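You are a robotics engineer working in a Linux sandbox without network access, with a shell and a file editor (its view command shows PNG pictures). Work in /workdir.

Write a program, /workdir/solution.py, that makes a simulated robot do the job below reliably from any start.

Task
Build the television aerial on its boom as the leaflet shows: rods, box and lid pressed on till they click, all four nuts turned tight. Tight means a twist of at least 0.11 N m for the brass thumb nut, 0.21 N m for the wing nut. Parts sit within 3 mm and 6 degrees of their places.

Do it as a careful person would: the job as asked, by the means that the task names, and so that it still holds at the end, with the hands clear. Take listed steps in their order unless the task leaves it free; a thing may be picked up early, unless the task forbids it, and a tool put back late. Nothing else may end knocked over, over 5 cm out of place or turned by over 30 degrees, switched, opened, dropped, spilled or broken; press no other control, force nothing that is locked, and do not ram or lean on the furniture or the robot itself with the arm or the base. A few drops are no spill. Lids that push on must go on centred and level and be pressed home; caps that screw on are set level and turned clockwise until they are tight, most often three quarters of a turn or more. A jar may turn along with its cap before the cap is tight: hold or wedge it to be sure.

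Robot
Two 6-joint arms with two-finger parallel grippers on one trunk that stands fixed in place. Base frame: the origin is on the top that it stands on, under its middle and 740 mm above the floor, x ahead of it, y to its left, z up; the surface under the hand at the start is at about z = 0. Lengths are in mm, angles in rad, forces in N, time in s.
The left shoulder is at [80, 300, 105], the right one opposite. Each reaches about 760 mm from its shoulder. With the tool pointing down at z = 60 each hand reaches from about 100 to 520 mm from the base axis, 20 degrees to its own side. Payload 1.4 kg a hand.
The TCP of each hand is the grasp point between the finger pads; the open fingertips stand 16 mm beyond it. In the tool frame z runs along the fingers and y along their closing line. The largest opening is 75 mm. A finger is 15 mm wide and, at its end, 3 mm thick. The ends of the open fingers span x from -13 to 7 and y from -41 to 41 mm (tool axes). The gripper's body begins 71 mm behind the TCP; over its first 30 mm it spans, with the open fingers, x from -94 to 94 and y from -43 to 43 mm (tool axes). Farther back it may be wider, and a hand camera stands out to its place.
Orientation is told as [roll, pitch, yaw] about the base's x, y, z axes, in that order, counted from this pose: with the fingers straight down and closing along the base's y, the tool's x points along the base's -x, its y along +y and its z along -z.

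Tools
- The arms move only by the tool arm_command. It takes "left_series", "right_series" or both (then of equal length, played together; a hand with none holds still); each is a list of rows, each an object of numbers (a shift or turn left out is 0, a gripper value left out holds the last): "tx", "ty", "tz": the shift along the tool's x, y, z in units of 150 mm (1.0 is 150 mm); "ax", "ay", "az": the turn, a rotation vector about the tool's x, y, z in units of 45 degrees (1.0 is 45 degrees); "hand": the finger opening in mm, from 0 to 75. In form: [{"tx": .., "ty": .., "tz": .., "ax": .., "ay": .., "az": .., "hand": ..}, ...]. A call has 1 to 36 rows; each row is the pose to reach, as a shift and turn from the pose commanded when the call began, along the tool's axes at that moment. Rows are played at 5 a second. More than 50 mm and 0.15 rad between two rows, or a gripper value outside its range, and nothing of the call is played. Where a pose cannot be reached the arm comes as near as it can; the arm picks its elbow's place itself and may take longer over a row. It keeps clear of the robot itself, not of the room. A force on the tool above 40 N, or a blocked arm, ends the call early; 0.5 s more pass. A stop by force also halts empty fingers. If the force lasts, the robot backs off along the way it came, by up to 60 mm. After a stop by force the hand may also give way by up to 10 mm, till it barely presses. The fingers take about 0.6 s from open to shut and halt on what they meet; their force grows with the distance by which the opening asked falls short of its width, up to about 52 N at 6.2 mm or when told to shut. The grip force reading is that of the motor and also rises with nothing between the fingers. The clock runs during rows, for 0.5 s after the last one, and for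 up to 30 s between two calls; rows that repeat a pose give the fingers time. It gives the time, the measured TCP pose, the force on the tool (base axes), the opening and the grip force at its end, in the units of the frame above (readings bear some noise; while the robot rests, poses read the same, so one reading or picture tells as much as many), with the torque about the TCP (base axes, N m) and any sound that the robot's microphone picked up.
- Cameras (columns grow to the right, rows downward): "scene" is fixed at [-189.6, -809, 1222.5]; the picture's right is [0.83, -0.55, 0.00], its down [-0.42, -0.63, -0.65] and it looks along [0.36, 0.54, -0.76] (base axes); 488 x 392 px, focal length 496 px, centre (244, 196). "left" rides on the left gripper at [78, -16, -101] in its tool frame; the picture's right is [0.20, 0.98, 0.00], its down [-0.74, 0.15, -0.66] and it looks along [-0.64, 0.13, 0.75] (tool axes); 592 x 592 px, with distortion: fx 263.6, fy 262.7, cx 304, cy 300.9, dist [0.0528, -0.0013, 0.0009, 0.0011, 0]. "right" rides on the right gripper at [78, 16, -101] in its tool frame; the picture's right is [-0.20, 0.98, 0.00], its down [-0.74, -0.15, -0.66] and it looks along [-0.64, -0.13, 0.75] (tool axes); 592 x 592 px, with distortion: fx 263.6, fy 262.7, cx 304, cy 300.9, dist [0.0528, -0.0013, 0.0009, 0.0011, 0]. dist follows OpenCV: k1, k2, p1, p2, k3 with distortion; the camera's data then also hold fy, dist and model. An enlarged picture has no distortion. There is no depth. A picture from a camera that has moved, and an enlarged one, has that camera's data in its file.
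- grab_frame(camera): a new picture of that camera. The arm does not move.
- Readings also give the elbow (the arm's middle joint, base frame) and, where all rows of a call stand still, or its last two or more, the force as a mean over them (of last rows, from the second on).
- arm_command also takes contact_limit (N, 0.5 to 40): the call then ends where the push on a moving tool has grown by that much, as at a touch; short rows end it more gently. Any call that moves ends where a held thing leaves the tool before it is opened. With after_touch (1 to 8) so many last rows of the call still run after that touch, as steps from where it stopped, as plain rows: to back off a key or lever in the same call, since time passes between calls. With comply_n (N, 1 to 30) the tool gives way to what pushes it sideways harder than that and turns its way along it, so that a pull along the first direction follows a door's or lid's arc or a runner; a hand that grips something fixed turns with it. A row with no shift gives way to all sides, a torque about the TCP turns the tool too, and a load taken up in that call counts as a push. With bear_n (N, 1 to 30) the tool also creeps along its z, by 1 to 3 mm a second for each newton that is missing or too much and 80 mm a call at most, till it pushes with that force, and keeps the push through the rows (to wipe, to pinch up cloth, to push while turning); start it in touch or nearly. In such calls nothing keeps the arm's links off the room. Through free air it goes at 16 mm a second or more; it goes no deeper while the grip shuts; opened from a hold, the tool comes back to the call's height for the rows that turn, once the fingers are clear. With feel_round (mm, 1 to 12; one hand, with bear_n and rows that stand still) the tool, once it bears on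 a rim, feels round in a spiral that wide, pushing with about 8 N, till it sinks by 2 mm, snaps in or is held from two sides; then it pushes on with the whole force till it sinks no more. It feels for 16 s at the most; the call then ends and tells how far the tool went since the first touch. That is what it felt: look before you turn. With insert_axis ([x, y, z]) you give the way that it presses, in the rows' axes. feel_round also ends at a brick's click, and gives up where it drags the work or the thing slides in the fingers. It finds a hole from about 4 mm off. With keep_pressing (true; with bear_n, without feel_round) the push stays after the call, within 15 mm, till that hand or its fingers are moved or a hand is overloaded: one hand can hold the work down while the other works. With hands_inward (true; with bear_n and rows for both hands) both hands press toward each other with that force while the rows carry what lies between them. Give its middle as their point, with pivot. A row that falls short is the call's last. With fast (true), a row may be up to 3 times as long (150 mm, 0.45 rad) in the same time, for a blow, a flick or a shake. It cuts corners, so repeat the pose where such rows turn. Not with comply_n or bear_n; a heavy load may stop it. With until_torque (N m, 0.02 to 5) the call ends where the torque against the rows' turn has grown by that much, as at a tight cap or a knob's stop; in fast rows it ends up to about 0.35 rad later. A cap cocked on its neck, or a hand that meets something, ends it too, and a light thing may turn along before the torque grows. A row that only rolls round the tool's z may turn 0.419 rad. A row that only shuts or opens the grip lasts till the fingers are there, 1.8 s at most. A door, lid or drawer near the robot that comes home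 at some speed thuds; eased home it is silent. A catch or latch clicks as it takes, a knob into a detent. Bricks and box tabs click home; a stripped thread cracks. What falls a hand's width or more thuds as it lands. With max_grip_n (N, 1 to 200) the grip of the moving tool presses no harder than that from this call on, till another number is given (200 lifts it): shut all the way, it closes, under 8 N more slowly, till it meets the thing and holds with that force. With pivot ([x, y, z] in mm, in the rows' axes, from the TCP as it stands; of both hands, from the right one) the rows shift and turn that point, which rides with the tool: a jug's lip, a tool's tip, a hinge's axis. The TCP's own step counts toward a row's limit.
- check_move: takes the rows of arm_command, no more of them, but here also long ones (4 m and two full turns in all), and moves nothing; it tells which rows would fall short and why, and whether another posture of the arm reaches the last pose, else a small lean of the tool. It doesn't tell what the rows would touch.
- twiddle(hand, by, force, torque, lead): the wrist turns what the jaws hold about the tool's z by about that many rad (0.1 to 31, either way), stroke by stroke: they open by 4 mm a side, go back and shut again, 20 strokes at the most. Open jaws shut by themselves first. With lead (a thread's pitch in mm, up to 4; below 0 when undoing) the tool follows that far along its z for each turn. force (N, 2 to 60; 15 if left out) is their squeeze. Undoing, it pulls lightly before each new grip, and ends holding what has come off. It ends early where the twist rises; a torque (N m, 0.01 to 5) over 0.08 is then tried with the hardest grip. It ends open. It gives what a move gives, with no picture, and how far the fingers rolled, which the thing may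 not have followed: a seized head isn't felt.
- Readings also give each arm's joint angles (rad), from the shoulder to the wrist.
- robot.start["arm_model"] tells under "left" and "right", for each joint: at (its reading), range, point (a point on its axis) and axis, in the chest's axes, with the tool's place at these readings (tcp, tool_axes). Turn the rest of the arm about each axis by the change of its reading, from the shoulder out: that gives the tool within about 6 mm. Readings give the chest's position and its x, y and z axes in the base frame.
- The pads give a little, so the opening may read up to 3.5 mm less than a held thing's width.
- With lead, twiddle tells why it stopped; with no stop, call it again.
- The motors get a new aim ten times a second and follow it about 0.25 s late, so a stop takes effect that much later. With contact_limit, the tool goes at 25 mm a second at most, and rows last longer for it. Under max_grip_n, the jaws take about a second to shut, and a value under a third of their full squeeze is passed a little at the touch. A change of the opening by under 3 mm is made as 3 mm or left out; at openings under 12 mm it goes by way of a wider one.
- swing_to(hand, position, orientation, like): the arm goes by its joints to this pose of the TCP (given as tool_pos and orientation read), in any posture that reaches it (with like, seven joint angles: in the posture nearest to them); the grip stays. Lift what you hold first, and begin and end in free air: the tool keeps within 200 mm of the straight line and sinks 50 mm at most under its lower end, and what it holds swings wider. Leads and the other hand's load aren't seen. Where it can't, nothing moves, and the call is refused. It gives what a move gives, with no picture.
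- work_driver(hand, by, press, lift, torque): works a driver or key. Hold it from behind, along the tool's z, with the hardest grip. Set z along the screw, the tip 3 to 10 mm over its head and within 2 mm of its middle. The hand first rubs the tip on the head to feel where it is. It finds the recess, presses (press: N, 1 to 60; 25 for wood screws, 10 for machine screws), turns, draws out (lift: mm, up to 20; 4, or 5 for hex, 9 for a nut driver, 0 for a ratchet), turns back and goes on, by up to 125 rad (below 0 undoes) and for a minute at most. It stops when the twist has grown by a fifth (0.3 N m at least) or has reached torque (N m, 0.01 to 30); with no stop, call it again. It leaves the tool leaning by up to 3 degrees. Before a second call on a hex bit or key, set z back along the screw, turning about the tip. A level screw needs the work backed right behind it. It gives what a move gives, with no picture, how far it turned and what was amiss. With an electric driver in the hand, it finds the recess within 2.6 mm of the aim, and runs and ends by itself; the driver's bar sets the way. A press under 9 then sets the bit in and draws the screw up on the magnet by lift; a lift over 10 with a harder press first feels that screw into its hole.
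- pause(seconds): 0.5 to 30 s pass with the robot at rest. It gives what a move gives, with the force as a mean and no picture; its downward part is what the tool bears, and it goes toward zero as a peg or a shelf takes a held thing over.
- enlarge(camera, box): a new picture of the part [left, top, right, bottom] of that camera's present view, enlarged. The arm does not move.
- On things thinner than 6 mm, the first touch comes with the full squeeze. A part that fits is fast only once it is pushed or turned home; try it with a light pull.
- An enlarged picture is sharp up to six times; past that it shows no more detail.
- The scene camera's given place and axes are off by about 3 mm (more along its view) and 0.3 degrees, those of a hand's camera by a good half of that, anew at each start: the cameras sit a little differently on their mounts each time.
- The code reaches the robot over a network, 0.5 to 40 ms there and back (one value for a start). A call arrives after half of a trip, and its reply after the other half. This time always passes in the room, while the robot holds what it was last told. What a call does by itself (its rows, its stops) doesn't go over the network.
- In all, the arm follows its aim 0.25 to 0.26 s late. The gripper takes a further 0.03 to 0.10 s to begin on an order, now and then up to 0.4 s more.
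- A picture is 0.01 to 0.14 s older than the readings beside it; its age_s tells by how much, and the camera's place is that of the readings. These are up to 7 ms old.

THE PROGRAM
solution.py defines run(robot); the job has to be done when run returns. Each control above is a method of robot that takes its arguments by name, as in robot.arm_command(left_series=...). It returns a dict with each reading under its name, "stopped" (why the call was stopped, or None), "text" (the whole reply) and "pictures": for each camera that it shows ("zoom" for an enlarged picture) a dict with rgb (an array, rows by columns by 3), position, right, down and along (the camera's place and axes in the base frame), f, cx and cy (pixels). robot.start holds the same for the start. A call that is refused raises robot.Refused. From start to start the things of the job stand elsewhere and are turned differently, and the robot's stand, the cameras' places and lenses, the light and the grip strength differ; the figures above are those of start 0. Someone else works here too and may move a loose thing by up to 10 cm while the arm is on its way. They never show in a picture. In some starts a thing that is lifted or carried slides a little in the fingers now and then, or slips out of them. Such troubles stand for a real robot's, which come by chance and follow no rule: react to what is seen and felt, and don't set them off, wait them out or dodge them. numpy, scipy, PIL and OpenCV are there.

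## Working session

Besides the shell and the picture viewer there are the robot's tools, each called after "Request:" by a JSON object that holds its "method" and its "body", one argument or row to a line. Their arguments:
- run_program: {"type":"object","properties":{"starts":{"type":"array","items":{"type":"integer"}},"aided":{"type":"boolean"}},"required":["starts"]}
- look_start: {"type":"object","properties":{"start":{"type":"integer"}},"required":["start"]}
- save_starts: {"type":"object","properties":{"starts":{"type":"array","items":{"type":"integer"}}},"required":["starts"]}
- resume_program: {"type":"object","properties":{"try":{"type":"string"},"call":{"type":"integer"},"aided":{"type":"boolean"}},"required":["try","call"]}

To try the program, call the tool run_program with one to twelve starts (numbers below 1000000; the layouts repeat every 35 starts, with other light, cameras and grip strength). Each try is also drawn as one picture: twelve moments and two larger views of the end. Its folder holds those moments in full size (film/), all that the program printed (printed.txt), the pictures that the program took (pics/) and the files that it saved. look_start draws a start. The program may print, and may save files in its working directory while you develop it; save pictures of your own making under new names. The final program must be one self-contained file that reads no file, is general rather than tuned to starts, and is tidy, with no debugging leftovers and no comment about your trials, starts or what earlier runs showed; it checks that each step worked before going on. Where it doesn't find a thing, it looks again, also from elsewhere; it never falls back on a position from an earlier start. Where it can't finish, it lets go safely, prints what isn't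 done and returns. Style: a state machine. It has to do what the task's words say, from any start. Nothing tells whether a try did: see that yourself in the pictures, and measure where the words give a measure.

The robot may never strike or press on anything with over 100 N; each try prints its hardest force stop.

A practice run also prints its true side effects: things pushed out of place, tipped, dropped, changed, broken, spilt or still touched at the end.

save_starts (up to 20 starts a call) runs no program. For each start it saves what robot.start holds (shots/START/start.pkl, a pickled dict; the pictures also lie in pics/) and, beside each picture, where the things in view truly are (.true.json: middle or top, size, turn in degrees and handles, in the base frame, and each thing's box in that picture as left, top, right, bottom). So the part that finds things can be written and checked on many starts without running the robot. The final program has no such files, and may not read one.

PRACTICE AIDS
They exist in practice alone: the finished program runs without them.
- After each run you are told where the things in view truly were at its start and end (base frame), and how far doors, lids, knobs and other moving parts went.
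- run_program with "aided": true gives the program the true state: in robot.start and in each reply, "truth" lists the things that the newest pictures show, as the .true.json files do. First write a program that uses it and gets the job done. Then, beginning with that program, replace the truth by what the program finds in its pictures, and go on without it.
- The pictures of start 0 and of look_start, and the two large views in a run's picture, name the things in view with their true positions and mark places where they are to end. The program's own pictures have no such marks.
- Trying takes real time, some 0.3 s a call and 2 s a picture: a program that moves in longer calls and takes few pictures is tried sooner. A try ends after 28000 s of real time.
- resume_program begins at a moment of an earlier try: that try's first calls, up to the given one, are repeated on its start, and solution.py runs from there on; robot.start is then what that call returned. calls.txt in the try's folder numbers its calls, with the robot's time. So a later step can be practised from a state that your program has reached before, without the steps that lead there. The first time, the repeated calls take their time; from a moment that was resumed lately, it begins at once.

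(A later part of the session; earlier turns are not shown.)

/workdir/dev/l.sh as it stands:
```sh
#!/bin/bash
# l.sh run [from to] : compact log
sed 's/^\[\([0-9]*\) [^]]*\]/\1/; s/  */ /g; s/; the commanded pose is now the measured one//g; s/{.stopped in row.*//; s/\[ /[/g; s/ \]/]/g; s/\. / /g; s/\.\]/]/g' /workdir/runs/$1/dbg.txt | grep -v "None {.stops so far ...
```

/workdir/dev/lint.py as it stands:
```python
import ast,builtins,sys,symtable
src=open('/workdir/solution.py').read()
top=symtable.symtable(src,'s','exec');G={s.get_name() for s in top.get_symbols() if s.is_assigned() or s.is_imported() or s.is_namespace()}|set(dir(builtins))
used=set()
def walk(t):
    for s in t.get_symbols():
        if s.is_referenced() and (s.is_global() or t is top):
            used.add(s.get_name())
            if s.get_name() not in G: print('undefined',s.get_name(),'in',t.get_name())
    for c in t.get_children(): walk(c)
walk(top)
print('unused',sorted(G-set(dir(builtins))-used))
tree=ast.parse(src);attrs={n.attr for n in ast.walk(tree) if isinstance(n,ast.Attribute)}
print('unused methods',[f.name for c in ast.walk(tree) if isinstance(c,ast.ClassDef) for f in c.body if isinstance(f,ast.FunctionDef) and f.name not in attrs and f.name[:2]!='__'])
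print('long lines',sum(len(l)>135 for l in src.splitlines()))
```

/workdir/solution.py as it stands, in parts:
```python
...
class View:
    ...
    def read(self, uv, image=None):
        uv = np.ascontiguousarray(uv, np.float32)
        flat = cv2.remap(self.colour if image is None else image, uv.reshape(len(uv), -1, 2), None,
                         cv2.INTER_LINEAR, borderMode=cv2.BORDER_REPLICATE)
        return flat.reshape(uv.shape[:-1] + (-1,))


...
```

```bash
cd /workdir; cat src/h_cell.py; cat src/j_hands.py | head -130
```

```text
# ---------------------------------------------------------------------------
# The work place: both arms, what is known of the room, and where to look from
# ---------------------------------------------------------------------------

SIGHT_LINE = unit([-0.2, 0.0, 1.0])          # tool axes: the middle of what the hand leaves free of its picture


class Cell:
    """One arm works at a time, while the other is parked."""

    def __init__(self, robot):
        self.robot = robot
        self.arms = [Arm(robot, "left"), Arm(robot, "right")]
        self.boom = self.leaflet = self.active = None
        self.parts, self.surveyed = [], False
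        self.looks = []                       # what has been looked at, and from where
        self.failed_holds = []                # tool poses at which a part could not be taken
        self.failed_places = []               # where a part could not be set down
        self._maps = {}

    def loose(self):
        return [part for part in self.parts if not part.held and not part.mounted]

    def missing(self, kind):
        """Of how many parts of a kind it is not known where they are."""
        return kind.count - sum(part.kind is kind for part in self.parts)

    def doubtful(self):
        return [part for part in self.loose() if part.score < 0.6 or self.missing(part.kind) < 0]

    def forget(self, part):
        if part in self.parts:
            self.parts.remove(part)

    def mistrust(self, tools):
        """The cost of these tool poses for being near to ones that have not worked, or like them."""
        return sum(0.45 * (np.linalg.norm((tools - T)[:, :3] * (30, 30, 30, scale), axis=(1, 2)) < 20)
                   for T in self.failed_holds for scale in (1, 0.2))

    def lying_at(self, seat):
        """The loose parts that would be hard to get at once this seat is filled."""
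        cover = Heights(solids_of(seat.kind.shape, seat.pose(self.boom)), 22)
        return [part for part in self.loose() if part.kind is not UNKNOWN
                and cover.above(part.core * (1, 1, 0) + circle((0, 0, 0), Z, part.kind.spread)).min() < 0]

    def neighbours(self, part):
        """The loose parts that may keep the nearer hand from this one, the likeliest first."""
        base = min((arm.base for arm in self.arms), key=lambda base: norm(base - part.core))
        lane = part.core + np.outer((0, 60, 120, 180), unit(base - part.core))
        aside = {other: np.linalg.norm(lane - other.core, axis=1).min() for other in self.loose()}
        return sorted((other for other in aside if other.kind not in (part.kind, UNKNOWN) and aside[other] < 110),
                      key=aside.get)

    def obstacles(self, arm, without=None, maps=Heights):
        things = [(part.kind.shape, part.pose) for part in self.parts if part is not without and not part.held]
        key = (arm.side, maps, self.surveyed, self.boom.tobytes(), b"".join(T.tobytes() for _, T in things))
        if key not in self._maps:
            if len(self._maps) > 5:
                del self._maps[next(iter(self._maps))]
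            solids = [points for shape, T in things for points in solids_of(shape, T)]
            if not self.surveyed:
                solids += [carry(self.boom, slab(*WORK_AREA, 42)), carry(self.boom, slab((-30, 30), (170, 300), 88))]
            self._maps[key] = Obstacles(arm, solids + furniture(self.boom, self.leaflet), maps)
        return self._maps[key]

    def look_out(self, swing):
        """Find the boom roughly, before anything is known: raise each hand in turn and look over the table."""
        self.park()
        views, fits = [], []
        for arm in self.arms:
            arm.errors = ERROR_MEAN.copy()
            arm.anchor()
            arm.follow(joint_path(arm, [arm.q, np.r_[swing, LOOKOUT[1:]]], 36), free=True, hand=75)
            views.append(arm.look())
            places = [shift(x, y * arm.mirror, 0) for x in range(240, 400, 50) for y in range(-20, 500, 40)]
            fits.append(seek_boom(arm, views[-1], places))
            arm.follow(joint_path(arm, [arm.q, PARKED], 36), free=True)
        found = max(fits, key=lambda found: found.score)
        if found.score < 0.6:
            raise Trouble("the boom does not show")
        self.find_leaflet(found.pose[:2, 3], views)
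        self.boom = shift(*found.pose[:2, 3], 0)

    def find_leaflet(self, boom, hand_views):
        """It stands behind the boom.  The scene camera is tried first, since its place is known better."""
        pictures = [reply["pictures"]["scene"] for reply in (self.robot.grab_frame(camera="scene"), self.robot.start)]
        for view in [*map(View, pictures), *hand_views]:
            place, score = scan_table(LEAFLET, view, boom[0] + (160, 340), boom[1] + (-150, 150), 6)
            if score > 0.6:
                self.leaflet = place
                return
        raise Trouble("the leaflet does not show")

    def park(self):
        if self.active:
            self.travel(self.active, PARKED)
            self.active = None

    def travel(self, arm, goal, load=None, hand=None):
        """Take an arm through free air to a posture, with the points that it carries or with a new opening."""
        if self.active is not arm:
            self.park()
            self.active = arm
        if hand is not None and hand < arm.opening - 20:
            arm.grip(hand)
        for _ in range(3):
            arm.anchor()
            way = self.obstacles(arm).way_to(goal, max(arm.opening, hand or 0), load)
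            stopped = arm.follow(way, free=True, hand=hand)
            if stopped:
                raise Trouble(f"the {arm.side} arm was stopped on its way: {stopped}")
            if arm.aim_known:
                return

    def viewpoints(self, arm, target, distance, rolls=(-1.6, -0.8, 0, 0.8, 1.6), leans=np.arange(-0.4, 1.0, 0.13),
                   side_leans=(-0.6, -0.3, 0, 0.3, 0.6)):
        """Postures from which the camera sees the target, each with the slant of its line of sight."""
        heading = math.atan2(*(target - arm.base)[1::-1])
        R = np.array([tool_axes(heading, *angles) for angles in itertools.product(leans, rolls, side_leans)])
        rays = R @ SIGHT_LINE
        T = np.tile(np.eye(4), (len(R), 1, 1))
        T[:, :3, :3], T[:, :3, 3] = R, target - distance * rays - R @ arm.mount[:3, 3]
        q, margin = arm.solve(T)
        q, T, rays = q[margin > 0.05], T[margin > 0.05], rays[margin > 0.05]
        around = self.obstacles(arm)
        open_line = around.tight.above(target - np.arange(90, distance, 15)[:, None, None] * rays).min(0) > 0
        good = open_line & (around.far_clearance(q, T, 75) > 20)
        return q[good], np.arccos(-rays[good, 2])

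    def face(self, target, distances):
        """Bring a camera to look at the target, from another side than before."""
        best, unlike = None, [place for seen, place in self.looks if norm(seen - target) < 60][-3:]
        for arm, distance in itertools.product(self.arms, distances):
            q, slant = self.viewpoints(arm, target, distance)
            if len(q):
                cost = slant + 0.08 * np.abs(q - arm.q).sum(1) + 0.15 * (arm is not self.active) + distance / 500
                rays = arm.pose_at(q)[:, :3, :3] @ SIGHT_LINE
                for place in unlike:
                    cost += np.maximum(0, 0.6 - np.linalg.norm(rays - unit(target - place), axis=1)) * 3
                if best is None or cost.min() < best[0]:
                    best = cost.min(), arm, q[np.argmin(cost)]
        if best is None:
            raise NoWay("no camera can be brought to look there")
        _, arm, goal = best
        self.looks.append((target, carry(arm.pose_at(goal), arm.mount[:3, 3])))
        self.travel(arm, goal, hand=75)
        return arm

    def confirm_boom(self):
        """Its holes repeat along it, so look at an end from closer by, and try places all along its line."""
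        for y in (240, -240, 160):
            arm = self.face(carry(self.boom, (0, y, 25)), (320, 370))
            found = seek_boom(arm, arm.look(), [self.boom @ shift(0, along, 0) for along in range(-160, 161, 40)])
            if found.score > 0.6:
                way = gap(self.boom, found.pose)[:2]
                self.boom = shift(*way / (1 if abs(way[1]) > 35 else 2), 0) @ self.boom
                return
        raise Trouble("the boom is not where it seemed to be")

    def calibrate(self):
        """Look at the boom from postures that differ as much as they can, until the errors are known."""
        calibration = Calibration(self.arms, self.boom)
        for arm in self.arms:
            choices = np.vstack([self.viewpoints(arm, carry(self.boom, (0, y, 25)), distance, (-1.7, -0.8, 0, 0.8, 1.7),
                                                 np.arange(-0.3, 0.7, 0.15), (-0.4, 0, 0.4))[0]
                                 for y in (-230, -80, 80, 230) for distance in (215, 260)])
            choices = choices[np.linspace(0, len(choices) - 1, 150).astype(int)]
            found, mounted = 0, False
            for _ in range(20):
                gains = []
                for q in choices:
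                    A, noise = calibration.slopes(arm, q)
                    seen = np.linalg.inv(trust(0.3, (0.05, 0.4, 0.05)))
                    spread = A @ calibration.covariance @ A.T
                    gains.append(np.linalg.slogdet(np.eye(6) + spread @ np.linalg.inv(noise + seen))[1])
                goal, choices = choices[np.argmax(gains)], np.delete(choices, np.argmax(gains), 0)
                try:
                    self.travel(arm, goal)
                except NoWay:
                    continue
                mounted = mounted or mount_camera(arm)
                found += calibration.sight(arm, arm.look())
                self.boom = calibration.boom
                if found >= 8:
                    break
            else:
                raise Trouble(f"the {arm.side} camera does not find the boom")

    def tiles(self):
        """Middles of the squares in which the table is searched."""
        (near, far), (right, left) = WORK_AREA
        tiles = []
        for k, y in enumerate(np.linspace(left - 100, right + 100, 6)):
            for x in np.linspace(near + 110, far - 110, 4)[::(-1) ** k]:
                middle = carry(self.boom, (x, y, 0))
                behind, beside, _ = carry(inv(self.leaflet), middle)
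                if behind < 0 or abs(beside) > 160:
                    tiles.append(middle)
        return tiles

    def scan(self, place, distances=(300, 360, 430), half=130):
        """Look at a square of the table, if a camera can be brought there."""
        middle = place * (1, 1, 0)
        try:
            arm = self.face(middle, distances)
        except NoWay:
            return
        self.notice(arm, arm.look(middle + slab((-half, half), (-half, half), 0), 1.0))

    def look_again(self, part):
        """Find out anew what a thing is, from close by."""
        if part in self.parts:
            part.score = part.detail = 0.0
            self.scan(part.core, (200, 250, 320, 400), 85)

    def blockers(self, arm, without=None):
        """What may hide a thing from this arm's camera."""
        things = [(part.kind.shape, part.pose) for part in self.parts
                  if part is not without and part.kind is not UNKNOWN and (part.held or part.mounted)]
        return [(gripper(round(arm.opening)), arm.pose), (BOOM, self.boom), (STEP, self.boom)] + things

    def assembly(self, without=None):
        """The boom with the parts that are on it, as one shape; and the nuts, whose turn is not known so well."""
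        parts = [part for part in self.parts if part.mounted and part is not without]
        nuts = [part for part in parts if part.kind in (WING_NUT, THUMB_NUT)]
        items = [displaced(item, (inv(self.boom) @ part.pose)[:3, 3]) for part in parts if part not in nuts
                 for item in part.kind.shape.items]
        return Shape(*BOOM.items, *items), nuts

    def hidden_pixels(self, arm, view):
        """The pixels that show the robot, the leaflet or the wall."""
        lumps = [np.r_[circle((0, 0, 0), Z, 52), circle((-20, 0, 110), Z, 52)],
                 np.r_[circle((-20, 0, 110), Z, 35), circle((-150, 0, 400), Z, 45)]]
        for each in self.arms:
            x, y, _ = each.base
            places = np.r_[[each.base], each.chain(each.q)[1][1:4]]
            lumps += [slab((x - 42, x + 42), (y - 105, y + 105), 3)]
            lumps += [np.vstack([circle(a + (b - a) * t, axis, 48, 8) for axis in (X, Y, Z)])
                      for a, b in zip(places, places[1:]) for t in np.linspace(0, 1, 7)]
        lumps = [points for points in lumps if carry(inv(view.pose), points)[:, 2].min() > 20]
        lumps += solids_of(gripper(round(arm.opening)), arm.pose)
        lumps += solids_of(LEAFLET, self.leaflet) + [carry(self.leaflet, slab((0, 190), (-215, 215), 0))]
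        wall = view.over_table(lambda P: carry(inv(self.boom), P)[..., 0]) > WALL - 5
        return cv2.dilate(view.cover(lumps), disc(view.f[0] / 55)) | wall

    def on_table(self, place, spare):
        """Whether a place lies in the work area, or no farther than this beyond its ends and clear of the neighbour."""
        (near, far), (right, left) = WORK_AREA
        x, y, _ = carry(inv(self.boom), place)
        beside_kit = y < NEIGHBOUR[1][1] + 12 and NEIGHBOUR[0][0] - 25 < x < NEIGHBOUR[0][1] + 25
        return near - 40 < x < far + min(spare, 0) and right - spare < y < left + spare and not beside_kit

    def floor(self, place):
        """The height of what a part lies on at this place: the table or the dipole's step."""
        return 6.0 if STEP.distance(carry(inv(self.boom), [(*place[:2], 3)]))[0] < 2 else 0.0

    def notice(self, arm, view, without=None):
        """Bring what is known of the loose parts up to date with a view."""
        hidden = self.hidden_pixels(arm, view)
        room = cv2.distanceTransform(np.pad(1 - hidden, 1), cv2.DIST_L2, 3)[1:-1, 1:-1]
        blockers = self.blockers(arm)

        def detail_at(point, clear_mm):
            C = carry(inv(view.pose), point)
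            u, v = np.clip(np.rint(view.pixels(C)), 0, view.size - 1).astype(int)
            detail, steep = view.f[0] / max(C[2], 1), view.pose[2, 3] - point[2] > 0.4 * norm(C)
            return detail if steep and C[2] > 40 and detail > 0.85 and room[v, u] > clear_mm * detail else 0.0

        for part in [part for part in self.loose() if part is not without]:
            detail = detail_at(part.core, 14)
            if detail and part.kind is UNKNOWN:
                self.parts.remove(part)
            elif detail > 0.5 * part.detail:
                found = fit_lying(part.kind, part.pose, view, blockers, self.floor(part.core), 3.5, askew=0.55)
                if found.score < 0.55 and found.seen > 50 or part.score < 0.6 and detail > part.detail:
                    self.parts.remove(part)
                elif found.seen > 50 and detail > 0.8 * part.detail:
                    part.pose, part.detail = found.pose, detail
        fixed = solids_of(BOOM, self.boom) + [s for p in self.parts if p.held or p.mounted
                                              for s in solids_of(p.kind.shape, p.pose)]
        fixed, wooden = (cv2.dilate(view.cover(solids), disc(view.f[0] / 100))
                         for solids in (fixed, solids_of(STEP, self.boom)))
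        for spot in find_spots(view, hidden | fixed, wooden):
            known = view.cover([s for part in self.parts for s in solids_of(part.kind.shape, part.pose)])
            detail = detail_at(spot.place, 12)
            if (not detail or not self.on_table(spot.place, 95) or spot.thickness > 70
                    or cv2.dilate(known, disc(4 * detail))[spot.middle[1], spot.middle[0]]):
                continue
            kinds = {kind: 1.0 if self.missing(kind) > 0 else 0.88 for kind in KINDS if kind.colour == spot.colour
                     and sum(part.kind is kind and (part.held or part.mounted) for part in self.parts) < kind.count}
            best = recognise(view, spot, kinds, blockers, self.floor(spot.place))
            if best and best.score > 0.5:
                self.admit(best, detail)
            elif self.on_table(spot.place, -25) and not self.floor(spot.place) and spot.thickness > 11:
                self.admit(Part(UNKNOWN, shift(*spot.place[:2], 0)), detail)

    def admit(self, part, detail):
        """Add a part that has been found, in place of older entries that cannot be true as well."""
        part.detail = detail
        if part.kind is not UNKNOWN:
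            for other in self.loose():
                if part.kind.shape.distance(carry(inv(part.pose), other.core)[None])[0] < 5:
                    self.parts.remove(other)
        self.parts.append(part)


# ---------------------------------------------------------------------------
# Taking parts up, setting them down and pushing them
# ---------------------------------------------------------------------------

GRIP = 30.0                                  # N


class Load:
    """A part in a hand.  G is the tool's pose in the part's frame."""

    def __init__(self, cell, part, hold):
        self.cell, self.part, self.kind, self.arm, self.grasp = cell, part, part.kind, hold.arm, hold.grasp
        self.opening, self.G = hold.opening, inv(part.pose) @ hold.arm.pose
        self.origin, self.width = hold.arm.pose, hold.arm.opening + 1

    @property
    def points(self):
        return carry(inv(self.G), self.kind.skin)

    @property
    def gone(self):
        return self.arm.opening < min(2.0, self.width - 2)

    def hand(self):
        return gripper(round(self.arm.opening + 1)), self.arm.pose

    def moved(self, stopped):
        self.part.pose = self.arm.pose @ inv(self.G)
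        if stopped or self.gone:
            raise Trouble(f"a move with the {self.kind.name} was stopped: {stopped or 'it is gone'}")

    def move(self, T, **options):
        self.moved(self.arm.glide(T, **options))

    def lift(self, least=0.0):
        """Raise the part straight up, until it is above whatever is under it."""
        rise = max(least, 10 - self.cell.obstacles(self.arm).tight.clearance(self.points, self.arm.pose))
        if rise > 0:
            self.moved(self.arm.withdraw(min(rise, 70) * Z))

    def carry_to(self, T):
        q, margin = self.arm.solve(T)
        if margin < 0:
            raise NoWay("a pose is out of reach")
        self.cell.travel(self.arm, q, self.points)
        self.moved(None)

    def squared(self):
        """G, with the gripped faces flat on the pads and midway between them."""
        own = min((inv(twin @ self.grasp.pose) @ self.G for twin in self.kind.twins),
                  key=lambda M: norm(rotvec(M[:3, :3])))
        pinch = (0, 0, TIP - 4)
        M = pose(pinch) @ turn(unit(cross(Y, own[1, :3])), angle_between(Y, own[1, :3])) @ pose(np.negative(pinch))
        return self.G @ M @ shift(0, -(own @ M)[1, 3], 0)

    @property
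    def cocked(self):
        """Whether the fingers hold the part by its corners."""
        return apart(self.G, self.squared())[1] > 4.5 * DEG and self.width > self.grasp.width + 3

    def examine(self, view, starts, slide_mm, turn_deg):
        """Find how the part sits in the hand.  Returns whether it shows there."""
        axes = self.arm.pose[:3, :3]
        doubt = np.linalg.inv(trust((slide_mm, 0.6, slide_mm), (2, turn_deg, 2), axes))
        fits = []
        for G in starts:
            expected = self.arm.pose @ inv(G)
            about = lever(expected[:3, 3] - carry(self.arm.pose, (0, 0, TIP - 4)))
            fits.append(seek(self.kind.shape, expected, view, about @ doubt @ about.T, [self.hand()], 300))
        found = max(fits, key=lambda f: f.score)
        if found.score > 0.5:
            self.part.pose, self.G = found.pose, inv(found.pose) @ self.arm.pose
        return found.score > 0.5

    def check(self, *guesses):
        """Look how the part sits in the hand: it may have slid or swung there."""
        if self.examine(self.arm.look(self.close_up(), 1.3), [*guesses, self.G], 2.0, 5.0):
            return
        pinch = shift(0, 0, TIP - 4)
        swings = [self.squared() @ pinch @ turn(Y, angle * DEG) @ inv(pinch)
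                  for angle in (0, 15, -15, 32, -32, 55, -55)]
        if not self.examine(self.arm.look(self.close_up(), 1.7), swings, 4.0, 8.0):
            raise Trouble(f"the {self.kind.name} does not show in the hand")

    def close_up(self):
        """Points round what the camera needs to see of the part."""
        points = self.points[np.linalg.norm(self.points - (0, 0, TIP), axis=1) < 55]
        return carry(self.arm.pose, points)


class Hands(Cell):
    def approach(self, part, hold):
        """Bring the hand near a part and look.  Returns whether the part still lies as it did."""
        arm, before = hold.arm, part.pose
        self.travel(arm, arm.solve(hold.hover)[0], hand=hold.opening)
        view = arm.look()
        found = refind(part, view, self.blockers(arm), self.floor(part.core))
        if found.score > 0.55:
            hold.follow(part, found.pose)
        else:
            self.forget(part)
        self.notice(arm, view, without=part)
        moved, reachable = gap(before, part.pose), arm.solve(hold.tool)[1] > -0.01
        if part not in self.parts or not reachable:
            self.failed_holds.append(hold.tool)
        return part in self.parts and reachable and norm(moved[:2]) < 8 and norm(moved[3:]) < 0.2

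    def close_on(self, part, hold):
        """Go the last way to a part and shut the fingers on it.  Returns the load."""
        arm = hold.arm
        stopped = arm.glide(hold.tool @ shift(0, 0, -14), step_mm=20)
        near = carry(part.pose, part.kind.skin)
        view = arm.look(near[np.linalg.norm(near - hold.tool[:3, 3], axis=1) < 60], 1.35)
        about = lever(part.pose[:3, 3] - hold.tool[:3, 3])
        doubt = about @ np.linalg.inv(trust(2, (0.6, 0.6, 2))) @ about.T
        found = seek(part.kind.shape, part.pose, view, doubt, self.blockers(arm))
        if found.score > 0.6:
            hold.follow(part, found.pose)
        elif found.score < 0.3 and found.seen > 60:
            raise Trouble(f"the {part.kind.name} is no longer under the hand")
        goal = shift(0, 0, -0.3 * arm.height_doubt) @ hold.tool
        stopped = stopped or arm.glide(goal, step_mm=5)
        arm.settle(goal)
        if stopped or apart(arm.pose, goal)[0] > 3.5 + arm.height_doubt:
            raise Trouble(f"the fingers met something at the {part.kind.name}")
        arm.grip(0, max_grip_n=GRIP)
        load = Load(self, part, hold)
        if not hold.grasp.width - 4 < load.width < 2 * span(part.kind, load.G, 3) + 3:
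            raise Trouble(f"the fingers did not shut on the {part.kind.name}")
        part.held = True
```

```bash
cd /workdir; sed -n 130,232p src/j_hands.py; cat dev/build.py; sed -n 1,30p solution.py | head -5; grep -n -i "start [0-9]\|trial\|earlier run\|debug\|TODO" solution.py
```

```text
        part.held = True
        return load

    def bring_over(self, load, P):
        """Carry the load to above a place.  Returns whether the place is still free, and the part sits as it did."""
        arm, before = load.arm, load.G
        load.carry_to(shift(0, 0, 30) @ P @ load.G)
        load.check()
        self.notice(arm, arm.look())
        distance, angle = apart(before, load.G)
        return distance < 3 and angle < 0.1 and self.obstacles(arm).tight.clearance(load.kind.skin, P) > -0.5

    def set_down(self, load, P):
        arm, T = load.arm, P @ load.G
        near = shift(0, 0, 8) @ T
        way = np.r_[line_between(arm.pose, near, 15), line_between(near, shift(0, 0, -1) @ T, 3)]
        load.moved(arm.follow(arm.solve(way)[0]))
        self.let_go(load, -HOVER * T[:3, 2])
        load.part.pose = load.kind.settled(P)

    def put_back(self, load):
        """Lower the load where it was taken up until it touches, however it sits in the hand."""
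        arm = load.arm
        if apart(arm.pose, load.origin)[0] > 45:
            load.carry_to(shift(0, 0, 35) @ load.origin)
        arm.glide(shift(0, 0, 1.5) @ load.origin, step_mm=4, contact_limit=14)
        load.part.pose = arm.pose @ inv(load.G)
        self.let_go(load, -HOVER * arm.pose[:3, 2])

    def let_go(self, load, way):
        load.arm.grip(max(load.opening, min(load.arm.opening + 8, 75)))
        load.part.held = False
        load.arm.withdraw(way)

    def back_off(self, arm):
        """Open the fingers a little and draw the hand out, along itself or upward."""
        if arm.hand == 0:
            arm.grip(min(arm.opening + 14, 75))
        for way in (-35 * arm.pose[:3, 2], 35 * Z, 20 * Z):
            if self.obstacles(arm).far_clearance(arm.q, arm.pose, arm.opening) < 20:
                arm.withdraw(way)

    def push(self, part, hold):
        """Set the shut fingers down beside a part, and move them along, bearing down lightly."""
        for way, force in ((hold.off, 0), (0 * Z, 0), (0 * Z, 2), (hold.way, 2)):
            if hold.arm.glide(pose(way) @ hold.tool, step_mm=6, push=-force * Z):
                raise Trouble(f"the fingers met something as they pushed the {part.kind.name}")
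        part.pose = pose(hold.way) @ part.pose
        hold.arm.withdraw(1.3 * hold.off - 4 * unit(hold.way))

    def find_boom_at(self, seat, view, boom, doubt, hidden_by, guide=None):
        """The boom's pose as it shows round a seat, or None.  It is told by all that is on it, or by one part."""
        shape, others = self.assembly(seat.part)
        place = np.eye(4)
        if guide:
            others = [part for part in self.parts if part.mounted and part.kind is not guide]
            shape = guide.shape
            place = next(inv(self.boom) @ part.pose for part in self.parts if part.mounted and part.kind is guide)
            hidden_by = hidden_by + [(BOOM, boom)]
        hidden_by = hidden_by + [(part.kind.shape, boom @ inv(self.boom) @ part.pose) for part in others]
        about = lever((boom @ place - seat.pose(boom))[:3, 3])
        found = seek(shape, boom @ place, view, about @ np.linalg.inv(doubt) @ about.T, hidden_by)
        return found.pose @ inv(place) if found.score > 0.45 else None

    def find_at_seat(self, arm, seat, T):
        """Look for a part on its seat or on the way to it, where it was last known to have the pose T.

        Returns its pose in the seat's frame, or None."""
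        kind, place = seat.kind, seat.pose(self.boom)
        view = arm.look(carry(place, slab((-55, 55), (-60, 60), 10)), 1.0)
        blockers = self.blockers(arm, seat.part)
        boom = self.find_boom_at(seat, view, self.boom, trust(2.5, 0.6), [blockers[0], (kind.shape, place)])
        place = place if boom is None else seat.pose(boom)
        yaw = math.atan2(*(inv(place) @ T)[1::-1, 0])
        yaws = (yaw + np.array([0, 30, -30, 60, -60, 90]) * DEG if kind is WING_NUT else [0.0])
        seated, on_its_way = ((0,), trust(1.2, (2, 2, 6))), ((seat.stop + 3, seat.entry, seat.entry / 2), trust(3, 6))
        for heights, doubt in (seated, on_its_way):
            starts = [place @ shift(0, 0, height) @ turn(Z, a) for height in heights for a in yaws]
            fits = [seek(kind.shape, start, view, np.linalg.inv(doubt), blockers, 250) for start in starts]
            found = max(fits, key=lambda f: f.score)
            if found.score > 0.55:
                return inv(place) @ found.pose
        return None


def refind(part, view, blockers, floor):
    """Fit a part that has been seen before and may lie a little off.  A rod looks much alike from all its sides."""
    def best_near(T):
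        slid = slide(kind.shape, [T], view, 6 + 1.5 * view.height_doubt, blockers)
        starts = [T] + slid + [kind.dropped(T, view, floor) for T in slid]
        return max((fit_lying(kind, T, view, blockers, floor, 3.0, 300, 0.62) for T in starts),
                   key=lambda found: found.score)

    kind = part.kind
    first = best_near(part.pose)
    if first.score > 0.72 or kind not in (ROD, REFLECTOR):
        return first
    rolled = [first.pose @ pose(kind.core) @ turn(X, angle * DEG) @ pose(-kind.core) for angle in (90, 180, 270)]
    others = [best_near(kind.dropped(T, view, floor)) for T in rolled]
    return max([first] + [found for found in others if found.score > max(first.score + 0.08, 0.7)],
               key=lambda found: found.score)


import glob,sys
main=sys.argv[1] if len(sys.argv)>1 else None
parts=[open(f).read() for f in sorted(glob.glob('/workdir/src/[a-z]_*.py')) if not(main and '/z_' in f and 'NOZ' in open(main).read())]
if main:
    parts.append(open('/workdir/dev/dbg.py').read())
    parts.append('CK=%r\n'%(glob.glob('/workdir/runs/'+sys.argv[2]+'*')[0] if len(sys.argv)>2 else None))
    if len(sys.argv)>2: print(parts[-1])
    parts.append(open(main).read())
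src=''.join(parts).rstrip()+'\n';compile(src,'solution.py','exec')
open('/workdir/solution.py','w').write(src)
import collections
import contextlib
import copy
import functools
import itertools
```

```bash
cd /workdir; cat > /tmp/e.py <<'EOF'
s=open('src/a_geom.py').read()
if not s.startswith('"""'):
    open('src/a_geom.py','w').write('''"""Builds the television aerial on its boom, in the order of the leaflet.

The arms are calibrated on the boom, and the parts are found by fitting their edges to the hand cameras' pictures.
Each part is then taken up, turned upright where it needs to be, guided onto its seat by sight and touch, and
pressed till it clicks or turned till it is tight.  The state machine is the class Job, at the end.
"""
'''+s)
EOF
python /tmp/e.py; python dev/build.py; python dev/lint.py; awk 'length>120' solution.py; head -20 solution.py; tail -12 solution.py; python -c "import solution"; rm -rf src_bak9; cp -r src src_bak9; md5sum solution.py; df -h /workdir | tail -1
```

```text
unused ['run']
unused methods []
long lines 0
"""Builds the television aerial on its boom, in the order of the leaflet.

The arms are calibrated on the boom, and the parts are found by fitting their edges to the hand cameras' pictures.
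Each part is then taken up, turned upright where it needs to be, guided onto its seat by sight and touch, and
pressed till it clicks or turned till it is tight.  The state machine is the class Job, at the end.
"""
import collections
import contextlib
import copy
import functools
import itertools
import math
from dataclasses import dataclass

import cv2
import numpy as np
from scipy.spatial import ConvexHull
from scipy.spatial.transform import Rotation

# ---------------------------------------------------------------------------
            cell.back_off(cell.active)
            cell.park()
        return self.report

    def report(self):
        waiting = [seat.kind.name for seat in self.seats if not seat.done]
        print("Not done: " + ", ".join(waiting) if waiting else "The aerial is built.")


def run(robot):
    job = Job(robot)
    job.run(job.set_up)
13b2faa7c0f7ebbbe940b908e5e4f69f  solution.py
/dev/vda        252G   18G   64G  22% /
```

```bash
cd /workdir; ls runs/052_start80/ | grep "^ck" | grep -i "lid\|reflector"; cat dev/mp.py; grep -n "MORE" dev/dbg.py | cut -c1-200
```

```text
ck1110_recover_lid.pkl
ck1114_look_round_lid.pkl
ck1117_choose_lid.pkl
ck1158_choose_lid.pkl
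ck1169_fit_lid.pkl
ck1169_recover_lid.pkl
ck1178_choose_lid.pkl
ck1205_choose_lid.pkl
ck1214_fit_lid.pkl
ck1238_choose_lid.pkl
ck1258_choose_reflector.pkl
ck1271_fit_reflector.pkl
ck1296_choose_reflector.pkl
class Enough(BaseException): pass
def run(robot):
    robot=Spy(robot)
    try:
        job,state=resume(robot)
        n0=sum(s.done for s in job.seats);c0=NCALL[0]
        f=Job.choose
        def choose(self):
            if sum(s.done for s in self.seats)>=n0+MORE or NCALL[0]>c0+CALLS: raise Enough()
            return f(self)
        Job.choose=choose
        job.run(state)
    except Enough: pass
    except Exception:
        print(traceback.format_exc());raise
    _print('done',sum(s.done for s in job.seats),'of 19; cpu %.0f'%time.process_time())
MORE,CALLS=1,260
```

```bash
cd /workdir; sed -i 's/^MORE,CALLS=1,260/MORE,CALLS=2,260/' dev/mp.py; python dev/build.py dev/mp.py 052_start80/ck1205
```

```text
CK='/workdir/runs/052_start80/ck1205_choose_lid.pkl'
```

Request:
{"method": "resume_program", "body": {
  "try": "052_start80",
  "call": 1205
}}

```text
start 80: the program ran to its end; ended at 2461 s after 136 calls; force stops 0; side effects: none; picture: runs/053_start80/film.png
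truly, at the start (base frame, mm): folded dipole middle [287.0, 255.0, 15.0], turned 83.0 degrees; matching board middle [189.0, -37.0, 7.0], turned 107.0 degrees; mast clamp block middle [342.0, 429.0, 11.0], turned -173.0 degrees; mast clamp strap middle [538.0, 284.0, 8.0], turned -120.0 degrees; short aerial rod middle [209.0, -593.0, 8.0], turned -73.0 degrees; short aerial rod middle [242.0, -354.0, 8.0], turned -13.0 degrees; short aerial rod middle [309.0, -466.0, 8.0], turned -180.0 degrees; short aerial rod middle [430.0, -507.0, 14.0], turned -2.0 degrees; short aerial rod middle [411.0, -190.0, 8.0], turned -160.0 degrees; short aerial rod middle [503.0, -559.0, 8.0], turned -13.0 degrees; short aerial rod middle [489.0, -313.0, 8.0], turned 175.0 degrees; long reflector rod middle [374.0, 354.0, 8.0], turned -85.0 degrees; junction box base middle [464.0, 138.0, 19.0], turned 85.0 degrees; junction box lid middle [551.0, 453.0, 18.0], turned -166.0 degrees; wing nut middle [264.0, 26.0, 5.0], turned -164.0 degrees; aerial boom middle [330.0, -80.0, 46.0], turned -90.0 degrees
truly, at the end (base frame, mm): folded dipole middle [330.0, 31.0, 45.0], turned -91.0 degrees; mast clamp block middle [331.0, 158.0, 42.0], turned 90.0 degrees; mast clamp strap middle [330.0, 157.0, 61.0], turned 90.0 degrees; short aerial rod middle [242.0, -354.0, 8.0], turned -13.0 degrees; short aerial rod middle [309.0, -466.0, 8.0], turned -180.0 degrees; short aerial rod middle [430.0, -507.0, 14.0], turned -2.0 degrees; short aerial rod middle [411.0, -190.0, 8.0], turned -160.0 degrees; short aerial rod middle [609.0, -503.0, 8.0], turned 39.0 degrees; short aerial rod middle [503.0, -559.0, 8.0], turned -13.0 degrees; short aerial rod middle [489.0, -313.0, 8.0], turned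 175.0 degrees; long reflector rod middle [330.0, 91.0, 34.0], turned 88.0 degrees; junction box base middle [330.0, 12.0, 39.0], turned 90.0 degrees; junction box lid middle [330.0, 12.0, 53.0], turned 90.0 degrees; wing nut middle [330.0, 131.0, 68.0], turned -39.0 degrees; wing nut middle [330.0, 183.0, 68.0], turned 149.0 degrees; aerial boom middle [330.0, -79.0, 46.0], turned -90.0 degrees
done 11 of 19; cpu 11
```

```bash
cd /workdir; W=150 dev/l.sh 053_start80 | grep -E "press|heard|tick|: |at_seat" | head -20; python dev/build.py; md5sum solution.py
```

```text
1253 ! arm_command None {'the right tool went since the first touch': [-0.2, 0.0, 0.1]}
1269 > press lid
1274 ! arm_command None {'heard': 'snap, snap'}
1275 pressed None 2 p [329.3 14.3 75.7] F [-2.4 -2.2 -2.3] aim-m [0 -4 -1 -5 -7 2] gap 42.2
1278 at_seat [-0.2 -0.9 0.3 -0.1 1.9 -0.5] [0.88, 0.64, 0.72, 0.93]
1278 > tick_off lid
1332 > press reflector
1337 ! arm_command None {'heard': 'snap'}
1338 pressed None 1 p [325.9 92.5 49.7] F [1.5 -1.2 -0.9] aim-m [1 -5 -10 14 -3 -2] gap 15.2
1341 at_seat [-0.5 0.3 0.3 0.6 -0.5 -1.4] [0.72, 0.56, 0.63, 0.77]
1341 > tick_off reflector
13b2faa7c0f7ebbbe940b908e5e4f69f  solution.py
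```

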